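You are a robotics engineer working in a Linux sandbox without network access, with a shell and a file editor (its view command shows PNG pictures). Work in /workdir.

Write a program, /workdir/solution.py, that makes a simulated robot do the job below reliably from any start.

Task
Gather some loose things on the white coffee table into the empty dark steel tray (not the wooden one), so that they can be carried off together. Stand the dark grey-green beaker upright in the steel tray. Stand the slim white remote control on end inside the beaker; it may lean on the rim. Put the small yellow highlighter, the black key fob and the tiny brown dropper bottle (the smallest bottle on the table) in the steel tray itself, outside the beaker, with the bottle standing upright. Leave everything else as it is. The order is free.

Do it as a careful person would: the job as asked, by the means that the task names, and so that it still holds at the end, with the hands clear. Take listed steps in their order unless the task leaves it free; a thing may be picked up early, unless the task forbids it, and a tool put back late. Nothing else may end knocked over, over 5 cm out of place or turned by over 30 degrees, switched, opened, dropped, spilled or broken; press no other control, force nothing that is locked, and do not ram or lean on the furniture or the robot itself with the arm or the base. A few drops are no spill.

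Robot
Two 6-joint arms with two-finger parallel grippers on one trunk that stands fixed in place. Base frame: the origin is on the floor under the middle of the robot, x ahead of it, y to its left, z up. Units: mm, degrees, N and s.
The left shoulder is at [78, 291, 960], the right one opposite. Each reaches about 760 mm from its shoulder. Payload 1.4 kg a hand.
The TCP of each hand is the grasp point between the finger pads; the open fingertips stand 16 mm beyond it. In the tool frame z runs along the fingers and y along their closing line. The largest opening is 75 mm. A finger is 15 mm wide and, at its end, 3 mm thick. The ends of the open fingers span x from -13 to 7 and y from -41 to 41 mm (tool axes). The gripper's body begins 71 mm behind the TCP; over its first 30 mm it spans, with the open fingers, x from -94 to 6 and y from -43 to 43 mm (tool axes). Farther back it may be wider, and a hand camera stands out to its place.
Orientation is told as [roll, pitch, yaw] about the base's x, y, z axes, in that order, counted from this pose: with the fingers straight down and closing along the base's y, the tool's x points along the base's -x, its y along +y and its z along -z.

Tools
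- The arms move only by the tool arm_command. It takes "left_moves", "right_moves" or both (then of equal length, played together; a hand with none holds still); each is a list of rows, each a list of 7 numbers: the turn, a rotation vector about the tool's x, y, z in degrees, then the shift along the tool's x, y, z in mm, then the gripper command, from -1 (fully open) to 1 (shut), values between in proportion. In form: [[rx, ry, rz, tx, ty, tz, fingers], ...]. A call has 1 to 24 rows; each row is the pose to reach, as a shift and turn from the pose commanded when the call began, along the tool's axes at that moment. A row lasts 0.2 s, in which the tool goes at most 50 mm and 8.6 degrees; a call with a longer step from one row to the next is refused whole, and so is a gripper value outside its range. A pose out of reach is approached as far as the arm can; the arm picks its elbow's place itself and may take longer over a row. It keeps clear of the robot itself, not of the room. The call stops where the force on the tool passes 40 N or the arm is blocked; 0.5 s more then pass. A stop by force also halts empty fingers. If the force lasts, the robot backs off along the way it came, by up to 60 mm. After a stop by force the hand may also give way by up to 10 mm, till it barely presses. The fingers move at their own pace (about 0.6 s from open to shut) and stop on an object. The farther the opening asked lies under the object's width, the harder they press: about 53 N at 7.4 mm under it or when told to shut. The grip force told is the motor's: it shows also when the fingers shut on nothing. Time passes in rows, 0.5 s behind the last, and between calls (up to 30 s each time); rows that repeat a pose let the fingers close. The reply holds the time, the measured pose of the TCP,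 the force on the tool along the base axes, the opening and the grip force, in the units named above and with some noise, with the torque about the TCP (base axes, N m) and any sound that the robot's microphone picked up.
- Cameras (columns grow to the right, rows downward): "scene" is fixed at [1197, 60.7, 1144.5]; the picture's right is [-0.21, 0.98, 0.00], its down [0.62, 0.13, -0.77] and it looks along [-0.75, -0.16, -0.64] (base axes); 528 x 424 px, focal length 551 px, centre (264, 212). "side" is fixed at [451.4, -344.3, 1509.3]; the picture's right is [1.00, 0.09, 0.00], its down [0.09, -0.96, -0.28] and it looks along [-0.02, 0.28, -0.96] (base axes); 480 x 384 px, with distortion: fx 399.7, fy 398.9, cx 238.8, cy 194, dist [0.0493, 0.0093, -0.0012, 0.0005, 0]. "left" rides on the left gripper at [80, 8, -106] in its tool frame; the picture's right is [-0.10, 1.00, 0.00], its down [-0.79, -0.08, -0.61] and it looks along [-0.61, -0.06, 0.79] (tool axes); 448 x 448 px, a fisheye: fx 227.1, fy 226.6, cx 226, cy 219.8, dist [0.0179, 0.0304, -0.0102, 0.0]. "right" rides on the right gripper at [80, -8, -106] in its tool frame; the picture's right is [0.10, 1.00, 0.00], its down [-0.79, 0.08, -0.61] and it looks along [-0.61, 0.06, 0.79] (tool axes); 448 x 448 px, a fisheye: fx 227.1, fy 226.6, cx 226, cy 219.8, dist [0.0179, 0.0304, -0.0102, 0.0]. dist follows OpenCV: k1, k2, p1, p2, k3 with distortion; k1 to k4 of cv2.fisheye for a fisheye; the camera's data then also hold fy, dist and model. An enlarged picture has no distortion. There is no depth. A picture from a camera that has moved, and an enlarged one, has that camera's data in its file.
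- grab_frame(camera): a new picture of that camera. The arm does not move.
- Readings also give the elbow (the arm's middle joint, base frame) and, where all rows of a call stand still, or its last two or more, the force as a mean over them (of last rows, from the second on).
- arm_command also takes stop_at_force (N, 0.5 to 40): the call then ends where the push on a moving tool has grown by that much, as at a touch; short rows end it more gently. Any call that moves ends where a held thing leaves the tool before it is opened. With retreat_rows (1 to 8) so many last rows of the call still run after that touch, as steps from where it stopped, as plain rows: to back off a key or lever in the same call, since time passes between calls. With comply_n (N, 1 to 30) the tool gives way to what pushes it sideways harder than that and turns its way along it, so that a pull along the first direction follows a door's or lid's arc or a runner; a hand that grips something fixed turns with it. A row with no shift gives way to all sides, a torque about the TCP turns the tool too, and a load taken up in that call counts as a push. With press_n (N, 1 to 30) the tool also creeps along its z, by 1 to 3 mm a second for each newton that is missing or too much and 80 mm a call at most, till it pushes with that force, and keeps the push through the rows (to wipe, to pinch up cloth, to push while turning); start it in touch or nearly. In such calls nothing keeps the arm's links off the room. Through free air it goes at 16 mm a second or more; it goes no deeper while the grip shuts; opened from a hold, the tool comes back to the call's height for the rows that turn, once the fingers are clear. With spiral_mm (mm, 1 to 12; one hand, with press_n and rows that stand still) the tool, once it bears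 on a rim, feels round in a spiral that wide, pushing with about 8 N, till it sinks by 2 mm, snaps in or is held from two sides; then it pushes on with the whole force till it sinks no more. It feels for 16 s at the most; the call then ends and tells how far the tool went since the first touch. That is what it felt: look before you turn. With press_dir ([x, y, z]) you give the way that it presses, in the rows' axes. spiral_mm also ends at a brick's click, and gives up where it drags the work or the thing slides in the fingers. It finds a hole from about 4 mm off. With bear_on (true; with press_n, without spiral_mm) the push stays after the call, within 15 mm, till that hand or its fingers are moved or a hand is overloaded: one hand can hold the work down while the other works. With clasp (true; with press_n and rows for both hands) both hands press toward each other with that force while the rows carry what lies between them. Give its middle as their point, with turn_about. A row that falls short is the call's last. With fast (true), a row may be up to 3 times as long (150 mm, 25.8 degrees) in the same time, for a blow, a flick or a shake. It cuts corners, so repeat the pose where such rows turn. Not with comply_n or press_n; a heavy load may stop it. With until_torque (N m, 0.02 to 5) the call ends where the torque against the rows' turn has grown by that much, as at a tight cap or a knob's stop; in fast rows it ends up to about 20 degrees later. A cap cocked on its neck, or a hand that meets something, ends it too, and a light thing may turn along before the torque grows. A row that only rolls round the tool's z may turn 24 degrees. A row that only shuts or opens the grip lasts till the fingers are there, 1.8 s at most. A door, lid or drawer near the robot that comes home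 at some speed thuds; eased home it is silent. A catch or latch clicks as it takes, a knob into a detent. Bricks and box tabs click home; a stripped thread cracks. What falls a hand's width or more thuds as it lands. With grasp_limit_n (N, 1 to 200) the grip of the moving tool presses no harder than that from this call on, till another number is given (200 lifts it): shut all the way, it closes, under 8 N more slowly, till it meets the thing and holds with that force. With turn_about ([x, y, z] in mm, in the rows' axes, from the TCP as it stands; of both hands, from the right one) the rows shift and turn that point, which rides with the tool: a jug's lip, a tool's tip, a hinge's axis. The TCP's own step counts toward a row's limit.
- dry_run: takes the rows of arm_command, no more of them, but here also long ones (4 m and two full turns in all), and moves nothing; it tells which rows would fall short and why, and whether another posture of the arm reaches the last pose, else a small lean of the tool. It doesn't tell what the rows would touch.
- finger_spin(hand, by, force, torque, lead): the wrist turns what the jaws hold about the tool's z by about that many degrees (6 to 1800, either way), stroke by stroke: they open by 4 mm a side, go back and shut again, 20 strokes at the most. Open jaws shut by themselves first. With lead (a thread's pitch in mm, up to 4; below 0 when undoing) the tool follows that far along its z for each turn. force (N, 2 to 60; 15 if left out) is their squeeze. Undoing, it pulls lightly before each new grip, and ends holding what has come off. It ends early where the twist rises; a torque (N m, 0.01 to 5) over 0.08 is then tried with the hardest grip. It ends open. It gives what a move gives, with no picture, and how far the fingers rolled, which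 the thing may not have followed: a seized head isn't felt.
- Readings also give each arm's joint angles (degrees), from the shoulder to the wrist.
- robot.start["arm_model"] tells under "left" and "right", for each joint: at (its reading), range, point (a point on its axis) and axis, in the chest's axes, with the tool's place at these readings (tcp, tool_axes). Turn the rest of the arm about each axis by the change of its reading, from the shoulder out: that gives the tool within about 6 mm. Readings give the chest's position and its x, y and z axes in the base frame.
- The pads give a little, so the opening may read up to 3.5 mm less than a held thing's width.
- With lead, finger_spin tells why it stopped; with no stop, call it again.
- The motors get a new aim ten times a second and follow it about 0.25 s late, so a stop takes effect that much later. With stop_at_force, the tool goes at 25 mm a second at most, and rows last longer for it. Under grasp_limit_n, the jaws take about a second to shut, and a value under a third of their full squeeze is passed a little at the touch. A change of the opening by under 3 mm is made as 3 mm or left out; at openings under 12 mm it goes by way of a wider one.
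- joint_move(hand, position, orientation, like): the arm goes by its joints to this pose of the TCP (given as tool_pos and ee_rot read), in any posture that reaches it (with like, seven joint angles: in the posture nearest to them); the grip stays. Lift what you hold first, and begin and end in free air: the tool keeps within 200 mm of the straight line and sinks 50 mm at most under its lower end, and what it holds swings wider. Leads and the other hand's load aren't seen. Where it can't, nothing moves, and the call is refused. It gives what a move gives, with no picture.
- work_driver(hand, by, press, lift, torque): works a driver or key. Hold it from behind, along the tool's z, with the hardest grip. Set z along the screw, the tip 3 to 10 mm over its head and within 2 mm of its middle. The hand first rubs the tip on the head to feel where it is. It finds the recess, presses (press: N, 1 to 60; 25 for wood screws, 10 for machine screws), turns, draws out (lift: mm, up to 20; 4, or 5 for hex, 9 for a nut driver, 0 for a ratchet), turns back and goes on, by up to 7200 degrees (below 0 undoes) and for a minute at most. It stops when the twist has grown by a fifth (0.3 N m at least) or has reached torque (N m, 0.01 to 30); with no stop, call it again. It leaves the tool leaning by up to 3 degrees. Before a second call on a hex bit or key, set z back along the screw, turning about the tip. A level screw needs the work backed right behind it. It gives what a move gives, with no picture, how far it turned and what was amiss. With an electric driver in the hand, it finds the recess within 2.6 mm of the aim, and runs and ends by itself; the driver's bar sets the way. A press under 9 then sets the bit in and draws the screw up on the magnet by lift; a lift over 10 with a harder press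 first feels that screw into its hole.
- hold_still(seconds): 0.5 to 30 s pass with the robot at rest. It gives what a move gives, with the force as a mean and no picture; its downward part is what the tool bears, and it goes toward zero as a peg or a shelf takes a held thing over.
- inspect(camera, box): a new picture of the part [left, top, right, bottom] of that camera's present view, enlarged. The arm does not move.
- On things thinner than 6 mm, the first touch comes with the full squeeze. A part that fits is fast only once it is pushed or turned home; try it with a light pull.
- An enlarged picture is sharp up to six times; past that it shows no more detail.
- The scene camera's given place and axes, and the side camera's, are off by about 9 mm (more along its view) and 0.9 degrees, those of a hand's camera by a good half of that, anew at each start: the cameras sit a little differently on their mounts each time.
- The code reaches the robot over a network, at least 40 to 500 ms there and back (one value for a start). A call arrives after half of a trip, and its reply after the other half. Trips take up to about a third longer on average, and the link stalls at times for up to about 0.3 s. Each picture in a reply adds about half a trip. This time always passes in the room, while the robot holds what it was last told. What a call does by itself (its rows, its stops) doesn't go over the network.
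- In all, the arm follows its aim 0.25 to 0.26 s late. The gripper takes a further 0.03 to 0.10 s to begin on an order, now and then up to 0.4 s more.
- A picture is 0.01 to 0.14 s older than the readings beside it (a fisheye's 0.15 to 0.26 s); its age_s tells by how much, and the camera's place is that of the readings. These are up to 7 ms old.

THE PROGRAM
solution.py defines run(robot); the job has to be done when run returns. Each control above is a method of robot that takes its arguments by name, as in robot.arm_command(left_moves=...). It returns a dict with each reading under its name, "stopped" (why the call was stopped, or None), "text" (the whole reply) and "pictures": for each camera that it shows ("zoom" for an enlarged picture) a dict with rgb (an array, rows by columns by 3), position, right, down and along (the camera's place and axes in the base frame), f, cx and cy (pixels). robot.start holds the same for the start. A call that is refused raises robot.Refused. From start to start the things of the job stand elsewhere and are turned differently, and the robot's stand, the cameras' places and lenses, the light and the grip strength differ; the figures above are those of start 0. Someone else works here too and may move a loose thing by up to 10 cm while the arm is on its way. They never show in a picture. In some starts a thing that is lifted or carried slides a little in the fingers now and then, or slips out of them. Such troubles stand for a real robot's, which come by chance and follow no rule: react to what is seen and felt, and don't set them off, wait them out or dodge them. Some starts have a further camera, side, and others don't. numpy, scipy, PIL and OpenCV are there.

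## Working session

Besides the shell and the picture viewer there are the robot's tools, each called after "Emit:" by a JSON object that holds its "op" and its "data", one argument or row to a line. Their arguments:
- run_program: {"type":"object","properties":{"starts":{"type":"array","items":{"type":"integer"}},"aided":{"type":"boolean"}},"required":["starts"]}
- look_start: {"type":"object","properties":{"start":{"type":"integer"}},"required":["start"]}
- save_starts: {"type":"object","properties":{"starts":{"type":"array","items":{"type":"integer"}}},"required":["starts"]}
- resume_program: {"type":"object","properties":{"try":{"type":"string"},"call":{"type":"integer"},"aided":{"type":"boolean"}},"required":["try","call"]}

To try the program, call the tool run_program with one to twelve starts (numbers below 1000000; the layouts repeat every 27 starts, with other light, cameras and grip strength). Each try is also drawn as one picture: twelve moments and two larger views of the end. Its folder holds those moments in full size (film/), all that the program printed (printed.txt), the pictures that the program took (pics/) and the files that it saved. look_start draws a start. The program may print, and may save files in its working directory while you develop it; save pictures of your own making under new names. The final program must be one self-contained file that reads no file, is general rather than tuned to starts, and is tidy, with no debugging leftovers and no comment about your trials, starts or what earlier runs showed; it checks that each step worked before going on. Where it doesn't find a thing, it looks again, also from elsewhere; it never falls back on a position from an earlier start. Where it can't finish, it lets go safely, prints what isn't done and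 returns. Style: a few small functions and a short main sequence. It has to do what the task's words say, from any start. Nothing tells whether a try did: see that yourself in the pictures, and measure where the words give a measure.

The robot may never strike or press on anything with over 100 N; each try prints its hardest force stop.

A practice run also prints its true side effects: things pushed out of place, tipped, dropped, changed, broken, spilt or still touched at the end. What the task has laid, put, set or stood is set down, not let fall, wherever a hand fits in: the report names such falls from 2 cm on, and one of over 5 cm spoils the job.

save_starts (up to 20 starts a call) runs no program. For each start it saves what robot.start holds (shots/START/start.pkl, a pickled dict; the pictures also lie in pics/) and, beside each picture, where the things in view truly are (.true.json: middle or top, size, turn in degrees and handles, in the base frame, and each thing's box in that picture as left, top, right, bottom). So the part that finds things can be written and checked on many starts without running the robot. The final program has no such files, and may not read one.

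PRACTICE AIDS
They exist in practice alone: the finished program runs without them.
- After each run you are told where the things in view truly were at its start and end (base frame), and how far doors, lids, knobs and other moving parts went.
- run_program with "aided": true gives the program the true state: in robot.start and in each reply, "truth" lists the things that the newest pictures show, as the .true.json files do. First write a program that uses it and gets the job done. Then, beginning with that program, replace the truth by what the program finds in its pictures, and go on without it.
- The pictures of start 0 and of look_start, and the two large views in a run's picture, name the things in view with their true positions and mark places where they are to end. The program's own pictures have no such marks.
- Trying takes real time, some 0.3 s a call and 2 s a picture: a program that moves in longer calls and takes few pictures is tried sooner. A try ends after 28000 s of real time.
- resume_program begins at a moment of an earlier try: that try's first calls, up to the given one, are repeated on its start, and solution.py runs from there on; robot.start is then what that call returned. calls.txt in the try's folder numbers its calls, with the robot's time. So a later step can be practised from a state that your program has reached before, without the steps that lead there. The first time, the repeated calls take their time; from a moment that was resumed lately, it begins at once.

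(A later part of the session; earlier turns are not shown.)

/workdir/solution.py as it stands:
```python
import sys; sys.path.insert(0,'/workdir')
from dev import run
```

```bash
cd /workdir && wc -l src/* && cat build.sh use.sh
```

```text
   99 src/a_head.py
   63 src/b_models.py
  156 src/c_vision.py
   31 src/d_arm.py
  115 src/e_hand.py
  298 src/f_plan.py
  179 src/g_see.py
  195 src/h_act.py
   42 src/i_main.py
 1178 total
#!/bin/bash
# concatenates the parts into one file (default solution.py)
python3 - "$1" <<'PY'
import glob,sys
parts=[open(f).read().strip('\n') for f in sorted(glob.glob('/workdir/src/[a-y]_*.py'))]
open(sys.argv[1] or '/workdir/solution.py','w').write('\n\n\n'.join(parts)+'\n')
PY
#!/bin/bash
# makes solution.py a stub for a dev module
printf "import sys; sys.path.insert(0,'/workdir')\nfrom ${1:-dev} import run\n" > /workdir/solution.py
```

```bash
cd /workdir && cat src/a_*.py src/b_*.py src/c_*.py
```

```text
"""Gather the beaker, remote control, highlighter, key fob and dropper bottle into the steel tray.

Poses are 4 x 4 matrices in the base frame, in mm and degrees. A hand's frame has its origin at the TCP, z back up
the fingers, y along their closing line and x away from the camera. A thing's frame has its origin at its middle.
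"""
from collections import namedtuple
from contextlib import suppress
from itertools import product

import cv2
import numpy as np
from scipy.spatial.transform import Rotation

TABLE, FLOOR, RIM = 425.0, 429.0, 473.0         # heights of the table top and of the tray's floor and rim
TRAY_RIM, TRAY_FLOOR = (416, 288), (346, 220)   # length and width
OPEN = 75.0
SIDES = {'left': 1, 'right': -1}
UP = np.array([0.0, 0.0, 1.0])


class Setback(Exception):
    """A step did not work; the job goes on from a new look."""


# ---------------------------------------------------------------- geometry

def frame(x=0, y=0, z=0, roll=0, pitch=0, yaw=0):
    """A pose, or an array of poses where the arguments are arrays."""
    six = np.stack(np.broadcast_arrays(x, y, z, roll, pitch, yaw), -1).astype(float)
    pose = np.tile(np.eye(4), (six.size // 6, 1, 1))
    pose[:, :3, :3] = Rotation.from_euler('xyz', six.reshape(-1, 6)[:, 3:], degrees=True).as_matrix()
    pose[:, :3, 3] = six.reshape(-1, 6)[:, :3]
    return pose.reshape(*six.shape[:-1], 4, 4)


def combine(*factors):
    """All products of one pose from each of the factors."""
    poses = np.eye(4)[None]
    for factor in factors:
        poses = (poses[:, None] @ np.reshape(factor, (1, -1, 4, 4))).reshape(-1, 4, 4)
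    return poses


def apply(pose, points):
    return np.asarray(points, float) @ np.swapaxes(pose[..., :3, :3], -1, -2) + pose[..., None, :3, 3]


def shifted(pose, shift):
    pose = pose.copy()
    pose[..., :3, 3] += shift
    return pose


def turned(pose, rotation):
    pose = pose.copy()
    pose[..., :3, :3] = rotation @ pose[..., :3, :3]
    return pose


def spun(pose, yaw):
    """The pose turned on the spot about the vertical."""
    return turned(pose, frame(yaw=yaw)[:3, :3])


def distance(a, b):
    return np.linalg.norm((a - b)[..., :3, 3], axis=-1)


def gap(a, b):
    """The level distance between two poses."""
    return np.linalg.norm(a[..., :2, 3] - b[..., :2, 3], axis=-1)


def heading(poses):
    return np.degrees(np.arctan2(-poses[..., 0, 1], poses[..., 1, 1]))


def level(pose, height):
    return frame(*pose[:2, 3], height, yaw=heading(pose))


def turn(a, b):
    """The angle between two poses."""
    return np.degrees(np.arccos(np.clip(((a[..., :3, :3] * b[..., :3, :3]).sum((-1, -2)) - 1) / 2, -1, 1)))


def grid(x, y, z, step=12):
    """Points that fill a box with these ranges."""
    axes = [np.linspace(a, b, 1 + int(np.ceil(abs(b - a) / step))) for a, b in (x, y, z)]
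    return np.stack(np.meshgrid(*axes), -1).reshape(-1, 3)


def unit(v):
    return v / np.linalg.norm(v, axis=-1, keepdims=True)


inv = np.linalg.inv


# ---------------------------------------------------------------- what the things look like

def outline(length, width, z, x=0, y=0, corner=0):
    n = 1 if corner == 0 else 3 if corner < 8 else 9
    angle = np.radians(np.arange(4)[:, None] * 90 + np.linspace(0, 90, n)).ravel()
    return np.c_[x + np.repeat([1, -1, -1, 1], n) * (length / 2 - corner) + corner * np.cos(angle),
                 y + np.repeat([1, 1, -1, -1], n) * (width / 2 - corner) + corner * np.sin(angle), np.full(4 * n, z)]


def disc(diameter, z, x=0):
    return outline(diameter, diameter, z, x, corner=diameter / 2)


def solid(low, high, colour, *marks):
    """A convex part, with (outline, colour) marks on its top.

    A colour is counted from the table's; a single number is counted from the surface that the thing stands on.
    """
    return np.r_[low, high], colour, marks


def finger_model(opening):
    def section(side, z, back, thick):
        inner, outer = side * (opening / 2 + 1), side * (opening / 2 + 1 + thick)
        return np.array([[-7, inner, z], [back, inner, z], [back, outer, z], [-7, outer, z]])
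    cuts = [(-16, 5, 3), (0, 20, 6), (20, 39, 11), (40, 58, 20)]
    return [solid(section(side, *a), section(side, *b), (.12, .12, .12))
            for side in (-1, 1) for a, b in zip(cuts, cuts[1:])]


GRIPPER = [(grid((7, 7), (-110, 110), (45, 150)), (.12, .12, .12), ())]
REMOTE_KEYS = [(outline(9.5, 10.5, 8.5, x, y), (1.1, .55, .28) if (x, y) == (0, -8.3) else (1.05, 1, .95))
               for x in (0, -17, -34.2, -51.5) for y in (-8.3, 8.3)]
MODEL = {
    'remote': [solid(outline(134, 41, -7, corner=4), outline(134, 41, 5, corner=4), (1, .95, .95),
                     (outline(132, 39, 8, corner=4), (1.35, 1.25, 1.1)),
                     (outline(38.5, 30, 8.5, 40.5), (.85, .9, .8)), *REMOTE_KEYS)],
    'fob': [solid(outline(68, 31.5, -6, corner=6), outline(68, 31.5, 4, corner=6), (.17, .16, .19),
                  *[(outline(11, 16, 7.5, x), (.42, .4, .36)) for x in (-16.2, 0, 16.2)]),
            solid(disc(25, -6, 47), disc(25, -5, 47), (.4, .4, .4), (disc(20, -5.5, 47), 1))],
    'highlighter': [solid(outline(45, 20.5, -5, -11, corner=3), outline(45, 20.5, 4, -11, corner=3), (.7, .7, .14)),
                    solid(outline(22, 19, -5, 22.5), outline(22, 19, 4.5, 22.5), (.2, .19, .2))],
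    'bottle': [solid(disc(27.5, -35.5), np.r_[disc(27.5, 4), disc(21, 15)], (.32, .22, .2)),
               solid(disc(24, 15), disc(24, 16.5), (.7, .7, .7)), solid(disc(20, 16.5), disc(20, 20), (.2, .13, .11)),
               solid(disc(24, 20), disc(24, 35.5), (.68, .68, .68),
                     (disc(24, 35.5), (.6, .6, .6)), (disc(22.6, 35.5), (.9, .9, .9)))],
    'beaker': [solid(disc(62, -54), disc(81.4, 54), (.5, .52, .5),
                     (disc(81.4, 54), (.18, .24, .25)), (disc(76.8, 54), (.7, .72, .7)))],
    'tray': [solid(outline(*TRAY_RIM, -3, corner=45), outline(*TRAY_RIM, -2, corner=45), .41,
                   (outline(394, 267, -2, corner=33), .18), (outline(360, 231, -39, corner=26), .5))],
}
REMOTE_END = [solid(outline(17, 42, -30, corner=4), outline(17, 42, 0, corner=4), (.6, .6, .6),
                    (outline(17, 42, 0, corner=4), (1.5, 1.5, 1.5)))]
SIZE = {'beaker': (81, 81, 108), 'remote': (135, 42, 17), 'fob': (70, 34, 15), 'highlighter': (68, 22, 12),
        'bottle': (28, 28, 71)}
OPENING = {'remote': 66, 'fob': 58, 'highlighter': 46, 'bottle': 56, 'beaker': 40}      # of the fingers, round each
SMALL, FLAT = ('bottle', 'highlighter', 'fob'), ('highlighter', 'fob', 'remote')


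def lies(name, pose):
    return name in FLAT or pose[2, 2] < .7


# ---------------------------------------------------------------- pictures

Picture = namedtuple('Picture', 'pose f centre fisheye rgb seen', defaults=(None, None, None))
LOOK_DOWN = frame(roll=180)


def picture(raw):
    pose = np.eye(4)
    pose[:3] = np.c_[raw['right'], raw['down'], raw['along'], raw['position']]
    return Picture(pose, np.array([raw['f'], raw.get('fy', raw['f'])]), np.array([raw['cx'], raw['cy']]) - .5,
                   raw['dist'] if raw.get('model') == 'fisheye' else None, raw['rgb'],
                   np.ones(raw['rgb'].shape[:2], np.uint8))


def project(pic, points):
    q = (np.asarray(points, float) - pic.pose[:3, 3]) @ pic.pose[:3, :3]
    if pic.fisheye is None:
        scale = 1 / np.maximum(q[..., 2], 1e-3)
    else:
        r = np.hypot(q[..., 0], q[..., 1]) + 1e-9
        angle = np.arctan2(r, q[..., 2])
        scale = angle * np.polyval([*pic.fisheye[::-1], 1], np.minimum(angle, 1.3) ** 2) / r
    return q[..., :2] * scale[..., None] * pic.f + pic.centre


def ray(pic, pixels):
    d = (pixels - pic.centre) / pic.f
    return np.concatenate([d, np.ones_like(d[..., :1])], -1) @ pic.pose[:3, :3].T


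def window(pic, points, grain, axes=None, margin=8):
    """The picture redrawn round some points at `grain` mm a pixel, as by a camera turned to them or to `axes`."""
    eye, middle = pic.pose[:3, 3], np.mean(points, 0)
    pose = np.eye(4) if axes is None else axes.copy()
    if axes is None:
        along = unit(middle - eye)
        down = unit(np.cross(along, pic.pose[:3, 0]))
        pose[:3, :3] = np.c_[np.cross(down, along), down, along]
    pose[:3, 3] = eye
    view = Picture(pose, (middle - eye) @ pose[:3, 2] / grain, np.zeros(2))
    uv = project(view, points).clip(-900, 900)
    view = view._replace(centre=margin - uv.min(0))
    grid = np.dstack(np.meshgrid(*map(np.arange, np.ptp(uv, axis=0).astype(int) + 2 * margin)))
    source = project(pic, eye + ray(view, grid)).clip(-1e4, 1e4).astype(np.float32)
    smooth = cv2.GaussianBlur(pic.rgb, (0, 0), max(.3, .45 * pic.f[0] * grain / np.linalg.norm(middle - eye)))
    return view._replace(rgb=cv2.remap(smooth, source, None, cv2.INTER_LINEAR, borderMode=cv2.BORDER_REPLICATE),
                         seen=cv2.remap(pic.seen, source, None, cv2.INTER_NEAREST))


def corners(model, pose):
    return apply(pose, np.concatenate([part[0] for part in model]))


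def draw(pic, model, pose, ground=1.0):
    """How the model would look in this picture, and which pixels it covers."""
    height, width = pic.seen.shape
    image = np.full((3 * height, 3 * width, 4), (150 * ground,) * 3 + (0,), np.uint8)
    eye = apply(inv(pose), pic.pose[None, :3, 3])[0]
    for points, colour, marks in sorted(model, key=lambda part: -np.linalg.norm(part[0].mean(0) - eye)):
        for points, colour in [(points, colour)] + [mark for mark in marks if eye[2] > mark[0][0, 2]]:
            uv = (48 * project(pic, apply(pose, points)) + 16).clip(-1e6, 1e6).astype(np.int32)
            colour = [ground * colour] * 3 if np.isscalar(colour) else colour
            cv2.fillConvexPoly(image, cv2.convexHull(uv), [150 * c for c in colour] + [255], shift=4)
    image = cv2.resize(image, (width, height), interpolation=cv2.INTER_AREA)
    return image[..., :3], (image[..., 3] > 0).astype(np.uint8)


def grow(mask, pixels):
    return cv2.dilate(mask, cv2.getStructuringElement(cv2.MORPH_ELLIPSE, (2 * pixels + 1,) * 2))


def detail(rgb):
    """Edge directions and local colour contrast, which soft shadows and colour casts hardly change."""
    logs = np.log(cv2.GaussianBlur(rgb.astype(np.float32), (0, 0), 1.1) + 6)
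    tones = cv2.transform(logs, np.float32([[.33, .33, .33], [1, -1, 0], [.4, .4, -.8]]))
    dx, dy = cv2.Sobel(tones, -1, 1, 0, scale=1 / 8), cv2.Sobel(tones, -1, 0, 1, scale=1 / 8)
    xx, yy, xy = (cv2.transform(part, np.ones((1, 3))) for part in (dx * dx, dy * dy, dx * dy))
    edges = np.dstack([xx - yy, 2 * xy]) / (xx + yy + .025 ** 2)[..., None]
    contrast = (tones - cv2.GaussianBlur(tones, (0, 0), 3.5)) * np.float32([4, 8, 8])
    return np.dstack([1.4 * edges, np.tanh(contrast)])


def search(view, model, poses, ground=1.0):
    """Slide the model, in each of the poses, over the view: (score, pose), best first."""
    seen = detail(view.rgb) * view.seen[..., None]
    power, found = (seen ** 2).sum(2), []
    for pose in poses:
        uv = project(view, corners(model, pose))
        width, height = np.ptp(uv, axis=0).astype(int) + 12
        if height > power.shape[0] or width > power.shape[1]:
            continue
        patch = view._replace(centre=view.centre + 6 - uv.min(0), seen=np.empty((height, width)))
        rgb, cover = draw(patch, model, pose, ground)
        mask = grow(cover, 2).astype(np.float32)
        wanted = detail(rgb) * mask[..., None]
        own = (wanted ** 2).sum()
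        score = sum(cv2.matchTemplate(seen[..., i], wanted[..., i], cv2.TM_CCORR) for i in range(5))
        score /= np.sqrt(own * (cv2.matchTemplate(power, mask, cv2.TM_CCORR) + .1 * own))
        for _ in range(3):
            _, best, _, at = cv2.minMaxLoc(score)
            cv2.circle(score, at, 20, 0, -1)
            depth = (inv(view.pose) @ pose)[2, 3]
            place = view.pose[:3, 3] + depth * ray(view, project(patch, pose[:3, 3]) + at)
            found.append((best, shifted(pose, place - pose[:3, 3])))
    return sorted(found, key=lambda match: -match[0])


def best(matches):
    return max(matches, key=lambda match: match[0])


def likeness(wanted, seen):
    """Up to 1 where both the edges and the colours agree; a shadow has only edges."""
    both, own, other = (np.add.reduceat((a * b).sum(0), [0, 2])
                        for a, b in ((wanted, seen), (wanted, wanted), (seen, seen)))
    return float(np.sqrt(np.prod(both.clip(0) / np.sqrt(own * (other + .1 * own) + 1e-6))))


def refine(pic, model, pose, play, grains, ground=1.0, pivot=None, axes=None):
    """Fit the model to the picture from coarse to fine: (score, pose).

    `play` is the doubt in x, y, z, roll, pitch and yaw, in the model's own frame or in that of the pivot.
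    """
    pivot = pose if pivot is None else pivot
    free, x, own = np.flatnonzero(play), np.zeros(6), inv(pivot) @ pose
    hold = (.03 / np.array(play, float)[free]) ** 2
    radius = np.linalg.norm(corners(model, own), axis=1).max()

    def drawn(x):
        return draw(view, model, pivot @ frame(*x) @ own, ground)

    def looks(x):
        wanted = detail(drawn(x)[0])[mask].ravel()
        return wanted / (np.linalg.norm(wanted) + 1e-6)

    for grain in grains:
        view = window(pic, corners(model, pivot @ frame(*x) @ own), grain, axes)
        whole = grow(drawn(x)[1], 4)
        mask = whole * view.seen > 0
        if mask.sum() < 30:
            return 0.0, pose
        seen = detail(view.rgb)[mask].ravel()
        steps = np.diag(.4 * grain * np.r_[1, 1, 1, [np.degrees(1 / radius)] * 3])[free]
        for _ in range(8):
            now = looks(x)
            slope = np.array([(looks(x + s) - looks(x - s)) / (2 * s.sum()) for s in steps])
            gain = max(now @ seen, 1e-3)
            change = np.zeros(6)
            change[free] = np.linalg.solve(slope @ slope.T + np.diag(hold),
                                           slope @ (seen / gain - now) - hold * x[free])
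            x = max((x + k * change for k in (0, 1, 3, 8)),
                    key=lambda x: looks(x) @ seen / gain - hold @ x[free] ** 2 / 2)
            if looks(x) @ seen < 1.002 * gain:
                break
    score = likeness(detail(drawn(x)[0])[mask], seen.reshape(-1, 5))
    return score * min(1, 2 * mask.sum() / whole.sum()) - 2 * hold @ x[free] ** 2, pivot @ frame(*x) @ own
```

```bash
cd /workdir && cat src/d_*.py src/e_*.py src/f_*.py
```

```text
# ---------------------------------------------------------------- what the arms can reach

WRIST = [44, 0, 166.3]      # where the wrist's joints meet the hand, in its frame


def shoulder(side):
    return frame(60, 300 * SIDES[side], 960)


def bearing(hand, poses):
    """The direction from the hand's shoulder to the poses."""
    way = (poses - hand.shoulder)[..., :3, 3]
    return np.degrees(np.arctan2(way[..., 1], way[..., 0]))


def slack(side, poses):
    """How many degrees the joints stay from their nearest limit in these poses of the hand; below 0: out of reach."""
    upper, fore = 264, 252.2
    wrist = apply(poses, [WRIST])[..., 0, :] - shoulder(side)[:3, 3]
    out = unit(wrist * [1, 1, 0])
    r, across, z = (np.einsum('...i,...ij->j...', axis, poses[..., :3, :3]) for axis in (out, np.cross(UP, out), UP))
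    lean = np.arctan2(-r[2], z[2])
    far, high = (wrist * out).sum(-1) - 20 - 74 * np.sin(lean), wrist[..., 2] + 74 * np.cos(lean)
    span = np.hypot(far, high)
    rise = np.arctan2(high, far) + np.arccos(np.clip((upper ** 2 + span ** 2 - fore ** 2) / (2 * upper * span), -1, 1))
    drop = np.arctan2(high - upper * np.sin(rise), far - upper * np.cos(rise))
    ahead = r * np.cos(lean) + z * np.sin(lean)
    rise, drop, lean, sideways, roll = np.degrees(
        [rise, drop, lean, np.arcsin(across[2].clip(-1, 1)), np.arctan2(ahead[1], ahead[0])])
    return np.min([rise + 28, (rise - drop - 12 - (span - upper - fore).clip(0)) / 2, 160 - rise + drop,
                   88 - abs(drop + 76.25 - lean), 88 - abs(sideways), 118 - abs(roll)], 0)
# ---------------------------------------------------------------- driving one hand

def path(*stops, step=40):
    """Poses a row apart, from the first of the stops through the others. The wrist never rolls round behind."""
    def parts(pose):
        twist = np.degrees(np.arctan2(pose[1, 0] - pose[0, 1], pose[0, 0] + pose[1, 1]))
        swing = Rotation.from_matrix((pose @ frame(yaw=-twist))[:3, :3]).as_rotvec(degrees=True)
        return np.r_[pose[:3, 3], swing, twist]

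    rows = []
    for a, b in zip(map(parts, stops), map(parts, stops[1:])):
        count = int(max(np.linalg.norm((b - a)[:3]) / step, np.linalg.norm((b - a)[3:]) / 6)) + 1
        rows.extend(np.linspace(a, b, count + 1)[1:])
    rows = np.array(rows)
    return turned(frame(*rows.T[:3], yaw=rows[:, 6]), Rotation.from_rotvec(rows[:, 3:6], degrees=True).as_matrix())


class Hand:
    """A hand and its camera. Its readings are off by `bias` and `tilt`, which are told anew from the pictures."""

    def __init__(self, robot, side):
        self.robot, self.side, self.reading = robot, side, robot.start
        self.bias, self.tilt, self.mount, self.biases = np.zeros(3), np.eye(3), np.eye(4), []
        self.asked, self.load, self.taken_at = OPEN, None, None
        camera = picture(robot.start['pictures'][side])
        self.camera = camera._replace(pose=inv(self.read) @ camera.pose)

    @property
    def read(self):
        return frame(*self.reading[self.side + '_tool_pos'], *self.reading[self.side + '_ee_rot'])

    @property
    def pose(self):
        return self.as_true(self.read)

    @property
    def shoulder(self):
        return self.as_true(shoulder(self.side))

    @property
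    def opening(self):
        return self.reading[self.side + '_opening']

    @property
    def push(self):
        return self.reading[self.side + '_contact_force'][2]

    def as_true(self, poses):
        return shifted(turned(poses, self.tilt), -self.bias)

    def as_read(self, poses):
        return shifted(turned(poses, self.tilt.T), self.bias)

    def slack(self, poses):
        return slack(self.side, self.as_read(poses))

    def is_at(self, pose):
        self.bias, self.tilt = (self.read - pose)[:3, 3], pose[:3, :3] @ self.read[:3, :3].T
        self.biases = [self.bias]

    def send(self, steps):
        """Play poses that are counted from the hand as it stands."""
        rows = np.c_[Rotation.from_matrix(steps[:, :3, :3]).as_rotvec(degrees=True), steps[:, :3, 3]]
        rows = np.c_[rows * [-1, 1, -1, -1, 1, -1], np.full(len(rows), 1 - 2 * self.asked / OPEN)]
        try:
            self.reading = self.robot.arm_command(**{self.side + '_moves': rows.tolist()})
        except self.robot.Refused as refusal:
            raise Setback(f'a move of the {self.side} arm was refused: {refusal}')
        if self.reading['stopped']:
            raise Setback(f"the {self.side} arm was stopped: {self.reading['stopped']}")

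    def move(self, *stops, step=40):
        rows = np.r_[self.read[None], path(self.read, *map(self.as_read, stops), step=step)]
        for i in range(0, len(rows) - 1, 24):
            self.send(inv(rows[i]) @ rows[i + 1:i + 25])

    def reach(self, pose):
        """Move to the pose, and make up for what the joints' friction leaves undone."""
        for _ in range(4 if self.slack(pose) > 1 else 1):
            if distance(self.pose, pose) > 2.5 or turn(self.pose, pose) > 2:
                self.move(pose, step=20)

    def grip(self, opening):
        if self.asked != opening:
            self.asked = opening
            self.send(np.eye(4)[None])

    def look(self, points=None, behind=(), between=False):
        """A picture, enlarged round the points if any.

        The hand and each (model, pose) of `behind` count as unseen; the fingers hide nothing that is `between` them.
        """
        self.reading = self.robot.hold_still(seconds=.5)
        if points is None:
            pic = picture(self.robot.grab_frame(camera=self.side)['pictures'][self.side])
            cv2.circle(pic.seen, tuple(pic.centre.astype(int)), 340, 0, 200)
        else:
            uv = project(self.camera, apply(inv(self.pose @ self.mount), points))
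            half = np.clip(np.ptp(uv, axis=0).max() / 2, 37, 150)
            middle = np.clip((uv.min(0) + uv.max(0)) / 2, half, len(self.camera.seen) - half)
            box = np.r_[middle - half, middle + half].astype(int).tolist()
            pic = picture(self.robot.inspect(camera=self.side, box=box)['pictures']['zoom'])
        pic = pic._replace(pose=self.pose @ self.mount @ inv(self.read) @ pic.pose)
        for model, pose in [(GRIPPER + finger_model(self.opening) * (not between), self.pose), *behind]:
            pic.seen[grow(draw(pic, model, pose)[1], int(pic.f[0] / 60)) > 0] = 0
        return pic

    def calibrate(self):
        """Tell from the open fingertips how the camera sits on its mount."""
        self.grip(OPEN)
        pic = self.look(apply(self.pose, grid((-20, 7), (-52, 52), (-16, 10))), between=True)
        score, fingers = best(refine(pic, finger_model(OPEN), self.pose @ start, [8, 8, 8, 0, 0, 0], (3, 1.5, .7))
                              for start in combine(frame(y=[-4, 4]), frame([-6, 6], 0, [9, -9])))
        if score > .25:
            self.mount = inv(fingers) @ self.pose @ self.mount
# ---------------------------------------------------------------- keeping clear of the room

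CELL, MAP_CORNER, MAP_CELLS = 2.0, np.array([0, -800]), (800, 500)


def cells(points):
    return np.rint((points[..., :2] - MAP_CORNER) / CELL).astype(np.int32)


def hand_points(opening):
    """The fingers, and with some room round them the gripper's body, the wrist and the camera."""
    cuts = [(-16, 5, 3), (-8, 12, 4), (0, 20, 6), (10, 30, 8), (20, 39, 11), (30, 48, 15), (42, 60, 20), (57, 100, 28)]
    fingers = np.concatenate([grid((-7, back), (opening / 2, opening / 2 + thick), (z, z), 20)
                              for z, back, thick in cuts])
    camera = apply(combine(frame(-86, [-30, -10, 10, 30], 120), frame(pitch=np.arange(0, 360, 45))), [[19, 0, 0]])
    return np.r_[fingers, fingers * [1, -1, 1], grid((-12, 100), (-52, 52), (68, 68), 26), camera[:, 0],
                 grid((-50, 100), (-50, 50), (125, 125), 50), disc(100, 200, 44)[::4]]


def thing_points(name):
    points = corners(MODEL[name], np.eye(4))
    return np.unique(np.round(np.r_[points, points * [.5, 1, 1], points * [0, 1, 1]] / 4), axis=0) * 4


class Terrain:
    """The height of everything on the table, seen from above."""

    def __init__(self, world, without=None):
        self.grown = {0: np.full(MAP_CELLS, TABLE, np.float32)}
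        for k in np.linspace(0, 1, 13):
            size = np.array(TRAY_RIM) if k == 0 else (1 - k) * np.array([400, 270]) + k * np.array(TRAY_FLOOR)
            self.fill(apply(world['tray'], outline(*size, 0, corner=50 - 28 * k)), RIM + k * (FLOOR - RIM))
        for name in SIZE.keys() & world.keys() - {without}:
            points = corners(MODEL[name], world[name])
            self.fill(points, points[:, 2].max())
        for points in sum(world['clutter'].values(), []):
            self.fill(points, points[0, 2])

    def fill(self, points, height):
        cv2.fillConvexPoly(self.grown[0], cv2.convexHull(cells(points)), float(height))

    def above(self, points, margin):
        """How high the lowest of the points is over what stands within `margin` of it."""
        if margin not in self.grown:
            self.grown[margin] = grow(self.grown[0], int(margin / CELL))
        at = cells(points).clip(0, np.array(MAP_CELLS[::-1]) - 1)
        return (points[..., 2] - self.grown[margin][at[..., 1], at[..., 0]]).min(-1)

    def strain(self, points, margins=(2, 6, 10, 16, 22)):
        """0 with the widest of the margins round the points, growing as they get less, infinite without any."""
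        tight = sum(self.above(points, margin) < -2.5 for margin in margins)
        return np.where(tight < len(margins), tight ** 2, np.inf)


# ---------------------------------------------------------------- ways to hold a thing: poses of the hand and costs

def in_tray(world, pose):
    return bool((abs((inv(world['tray']) @ pose)[:2, 3]) < np.array(TRAY_RIM) / 2 - 15).all())


def beside(world, hand, poses):
    """How far the poses are from the tray's middle, toward this hand's side."""
    return SIDES[hand.side] * (poses - world['tray'])[..., 1, 3]


def surface(world, pose):
    return FLOOR if in_tray(world, pose) else TABLE


def rest_on(poses, points, height):
    """The poses raised or lowered till the lowest of their points is at this height."""
    return shifted(poses, (height - apply(poses, points)[..., 2].min(-1))[..., None] * UP)


def stretch(hand, poses):
    """The cost of coming near the joints' limits."""
    room = hand.slack(poses)
    return np.where(room > 1.5, np.maximum(8 - room, 0) ** 2 / 8, np.inf)


def across(world, name, along, pitches, rolls=0):
    """Hand poses across the width of a thing that lies, with the fingertips down on the surface."""
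    pose = world[name]
    poses = combine(level(pose, 0), frame(yaw=[0, 180]), frame(along), frame(roll=rolls), frame(pitch=pitches),
                    frame(-2, 0, 9))
    return rest_on(poses, grid((-7, 5), np.array([-.5, .5]) * OPENING[name], (-16, -16), 80), surface(world, pose))


def grasps(world, name, hand):
    """The beaker by its rim, the standing bottle by its body, what lies across its width."""
    pose, turns, pitches = world[name], frame(yaw=np.arange(0, 360, 15)), np.arange(-55, 36, 5)
    if name == 'beaker':
        poses = combine(pose, turns, frame(0, [39.5, -39.5], 54, [-5, 5]), frame(pitch=pitches[2:12]), frame(-8, 0, -4))
    elif name in FLAT:
        poses = across(world, name, [0, -10, -20], pitches[:-2], [0, -8, 8])
    elif lies(name, pose):
        poses = across(world, name, [6, -10], pitches, [0, -15, 15])
    else:
        poses = combine(pose, turns, frame(pitch=pitches[2:-5]), frame(-4, 0, 4))
    awkward = lies(name, pose) * (gap(poses, pose) / 15 + 40 * abs(poses[:, 2, 1]))
    return poses, 6 * (1 - poses[:, 2, 2]) + awkward + stretch(hand, poses)


def end_grasps(world, name, hand):
    """The remote by one end, so that it hangs down when the fingers point ahead."""
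    poses = across(world, name, 50, [10, 15, 20, 25])
    return poses, stretch(hand, poses)


def presses(world, name, hand):
    """One tip of the open fingers on a lying thing's nearer half. That reaches farther than any grasp."""
    height, width, length = sorted(SIZE[name])
    ends = level(world[name], world[name][2, 3] + height / 2) @ frame([(width - length) / 2, (length - width) / 2])
    spot = min(ends, key=lambda end: gap(end, hand.shoulder))
    aims = combine(frame(*spot[:3, 3], yaw=bearing(hand, spot) + np.arange(-30, 31, 10)),
                   frame(5, 0, 4, 0, np.arange(-54, -29, 4)))
    poses = np.concatenate([combine(aims, frame(yaw=-side * np.array([0, 20, 40, 60])), frame(7, side * 38.5, 16))
                            for side in (-1, 1)])
    room = hand.slack(poses)
    return poses, np.where(room > -8, np.maximum(5 - room, 0) ** 2, np.inf)


def as_held(world, name, hand):
    return hand.pose[None], np.zeros(1)


def askew(name, grips, held):
    """The grips as they are, and as if the thing sat askew in them: set down so, on one edge, it settles when let go."""
    most, steps = 20 if name in FLAT else 4, np.linspace(-1, 1, 7)
    leans = combine(frame(roll=.6 * most * steps), frame(pitch=most * steps)) if held else frame(pitch=most * steps[1::2])
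    low, tips = -SIZE[name][2] / 2, grid((-7, 5), np.array([-.5, .5]) * OPENING[name], (-16, -16), 80)
    poses = combine(rest_on(leans, corners(MODEL[name], np.eye(4)), low), grips)
    lift = (low - apply(poses, tips)[..., 2].min(-1)).clip(0)
    return shifted(poses, lift[:, None] * UP), np.repeat(turn(leans, np.eye(4)) * 4 / most, len(grips)) + lift / 3


def opening(name, holds):
    return OPEN if holds is presses else OPENING[name]


# ---------------------------------------------------------------- places to put a thing: its poses and costs

HOME = {'bottle': (10, 78), 'highlighter': (-125, -10), 'fob': (-105, 55), 'beaker': (60, -30)}   # wished-for spots


def spots(world, name, hand, places, height, yaws, pitch=0):
    """The thing at those of the places that the hand may reach, and the cost of its nearness to anything else."""
    goals = combine(places[gap(places, hand.shoulder) < 640], frame(pitch=pitch, yaw=yaws))
    goals[:, 2, 3] = height + abs(goals[:, 2, :3]) @ SIZE[name] / 2
    return goals, Terrain(world, name).strain(apply(goals, thing_points(name)), (4, 10, 16, 24, 32))


def tray_places(world, name, hand, home=None):
    floor = combine(world['tray'], frame(*grid((-155, 155), (-95, 95), (0, 0), 10).T))
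    yaws = np.arange(0, 360, 20) if lies(name, world[name]) else heading(world[name]) + np.arange(-60, 61, 20)
    goals, costs = spots(world, name, hand, floor, FLOOR, yaws)
    costs = costs + gap(goals, world['tray'] @ frame(*home or HOME[name])) / 25
    if name == 'beaker':
        turns = bearing(hand, goals)[:, None] + [-30, -15, 0, 15, 30]
        costs = costs + stretch(hand, frame(goals[:, :1, 3], goals[:, 1:2, 3], FLOOR + 125, 0, -75, turns)).min(1)
    return goals, costs


def aside_places(world, name, hand):
    """Places on this hand's side of the tray, out of the other hand's way."""
    goals, costs = tray_places(world, name, hand, home=(-110, 70 * SIDES[hand.side]))
    return goals, np.where(beside(world, hand, goals) > 20, costs, np.inf)


def in_beaker(world, name, hand):
    """The remote on end in the beaker, if need be leaning a little."""
    stand = frame(*world['beaker'][:2, 3], FLOOR + 5 + SIZE[name][0] / 2, yaw=np.arange(0, 360, 10))
    goals = combine(stand, frame(pitch=np.add.outer([-90, 90], [0, -5, 5, -10, 10]).ravel()), frame(roll=[0, 180]))
    return goals, 400 * (1 - abs(goals[:, 2, 0]))


def on_table(world, goals, costs, name):
    """Rule out places nearer to the table's edge than anything has been seen to stand."""
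    return goals, np.where(apply(goals, thing_points(name))[..., 0].min(1) > world['edge'], costs, np.inf)


def table_places(world, name, hand, pitch=0):
    around = combine(frame(*world[name][:2, 3]), frame(*grid((-180, 90), (-135, 135), (0, 0), 15).T))
    goals, costs = spots(world, name, hand, around, TABLE, np.arange(0, 360, 20), pitch)
    return on_table(world, goals, costs + gap(goals, world[name]) / 50, name)


def handy_places(world, name, hand):
    """Places on the table where the thing is well taken: the remote across the arm, other flat things along it."""
    goals, costs = table_places(world, name, hand)
    off_line = abs(np.sin(np.radians(heading(goals) - bearing(hand, goals) - 90 * (name == 'remote'))))
    wanted = 330 if name == 'remote' else 440
    return goals, costs + 20 * off_line * (name in FLAT) + abs(gap(goals, hand.shoulder) - wanted) / 15


def righting_places(world, name, hand):
    """Places where a toppled thing won't roll off the table, best so that it can be taken at a slant and stood up."""
    goals, costs = table_places(world, name, hand, 90)
    poses = goals[:, None] @ frame(0, 0, 6, 0, [-60, 45], [0, 180])
    cramped = Terrain(world, name).strain(apply(poses, hand_points(OPENING[name])) + 4 * UP) - hand.slack(poses) / 4
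    rolling = abs(goals[:, 1, 2])
    safe = (goals[:, 0, 3] > world['edge'] + 30 + 45 * rolling) & (hand.load is not None or turn(goals, world[name]) > 45)
    return goals, np.where(safe, costs + 10 + 8 * rolling + (cramped + stretch(hand, poses)).min(1).clip(max=30), np.inf)


def nearer_places(world, name, hand):
    """Places nearer to the shoulder, or with more room round them, that the thing can slide to in a straight line."""
    shifts = grid((-200, 60), (-140, 140), (0, 0), 10)
    goals = combine(frame(*shifts.T), world[name])
    terrain, now = Terrain(world, name), apply(world[name], thing_points(name))
    costs = terrain.strain(now + shifts[:, None], (4, 12, 24, 40)) + 3 * np.max(
        [terrain.strain(now + k * shifts[:, None], (0, 4)) for k in (.2, .4, .6, .8)], 0)
    costs = costs + np.maximum(gap(goals, hand.shoulder) - 400, 0) / 8 + gap(goals, world[name]) / 50
    costs[gap(goals, world[name]) < 30] = np.inf
    return (goals, costs) if in_tray(world, world[name]) else on_table(world, goals, costs, name)


# ---------------------------------------------------------------- choosing the next step

Plan = namedtuple('Plan', 'name hand holds places grasp goal end cost')


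def change(poses, now):
    """A cost that makes a new plan keep to the pose already taken."""
    return np.minimum(gap(poses, now) + turn(poses, now), 40) / 10


def choose(world, name, hand, holds, places, keep=None):
    """The cheapest pair of a hold and a place for which the hand reaches and fits at both ends, or None."""
    terrain, points = Terrain(world, name), hand_points(opening(name, holds))
    poses, costs = holds(world, name, hand)
    if not hand.load:
        costs = costs + terrain.strain(apply(poses, points))
        costs = costs + turn(poses, hand.pose) / 100 + change(poses, hand.pose)
        costs = costs + sum(2 * (4 - change(poses, failed)) for failed in world['failed'])
    usable = [i for i in np.argsort(costs)[:100] if costs[i] < np.inf]
    goals, goal_costs = places(world, name, hand)
    goal_costs = goal_costs + (0 if keep is None else change(goals, keep))
    goals, goal_costs = goals[np.isfinite(goal_costs)], goal_costs[np.isfinite(goal_costs)]
    if not usable or not len(goals):
        return None
    grasped = inv(world[name]) @ poses[usable]
    grips, extra = (grasped, 0) if places in (in_beaker, nearer_places) else askew(name, grasped, hand.load)
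    costs = np.resize(costs[usable], len(grips)) + extra
    totals = np.array([stretch(hand, goals @ grip) + cost + goal_costs for grip, cost in zip(grips, costs)])
    order, plan = np.argsort(totals, axis=None)[:np.isfinite(totals).sum()], None
    for start in range(0, len(order), 500):
        i, j = np.unravel_index(order[start:start + 500], totals.shape)
        if plan and plan.cost <= totals[i[0], j[0]]:
            break
        way = [world[name] + k * (goals[j] - world[name]) for k in ((.25, .5, .75, 1) if holds is presses else (1,))]
        full = totals[i, j] + np.max([terrain.strain(apply(w @ grips[i], points)) for w in way], 0)
        k = full.argmin()
        if full[k] < (plan.cost if plan else np.inf):
            plan = Plan(name, hand, holds, places, grasped[i[k] % len(usable)], goals[j[k]],
                        goals[j[k]] @ grips[i[k]], full[k])
    return plan


def finished(world, name):
    pose = world.get(name)
    if pose is None or not in_tray(world, pose):
        return False
    if name == 'remote':
        return finished(world, 'beaker') and bool(gap(pose, world['beaker']) < 30 and abs(pose[2, 0]) > .8)
    return name in FLAT or not lies(name, pose)


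def next_step(world, hands, name):
    """Carry the thing to its place, unless it pays to lay it better, slide it nearer or make room for it first."""
    hand, other = sorted(hands, key=lambda hand: gap(world[name], hand.shoulder))
    final = (end_grasps, in_beaker) if name == 'remote' else (grasps, tray_places)
    direct = choose(world, name, hand, *final)
    if direct and direct.cost < 20:
        return direct
    better = choose(world, name, hand, grasps, handy_places)
    if not better and name not in FLAT and lies(name, world[name]):
        better = choose(world, name, hand, grasps, righting_places)
    nearer = lies(name, world[name]) and choose(world, name, hand, presses, nearer_places)
    room = [choose(world, thing, other, grasps, aside_places)
            or thing in FLAT and choose(world, thing, other, presses, nearer_places)
            for thing in SMALL if finished(world, thing) and beside(world, hand, world[thing]) > 0]
    ways = [direct] if direct else []
    for first in filter(None, [better, nearer, *room]):
        then = choose({**world, first.name: first.goal}, name, hand, *final)
        ways += [first._replace(cost=first.cost + 5 + then.cost)] if then else []
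    if ways:
        return min(ways, key=lambda plan: plan.cost)
    return next(filter(None, [*room, better])) if better else nearer


def next_plan(world, hands):
    """The first step that can be made: tall things go before the flat ones beside them, near ones before far ones."""
    flat = sorted({'highlighter', 'fob'} & world.keys(), key=lambda name: gap(world[name], shoulder('left')))
    for name in ['bottle', *flat, 'beaker'] + ['remote'] * finished(world, 'beaker'):
        plan = name in world and not finished(world, name) and next_step(world, hands, name)
        if plan:
            return plan
```

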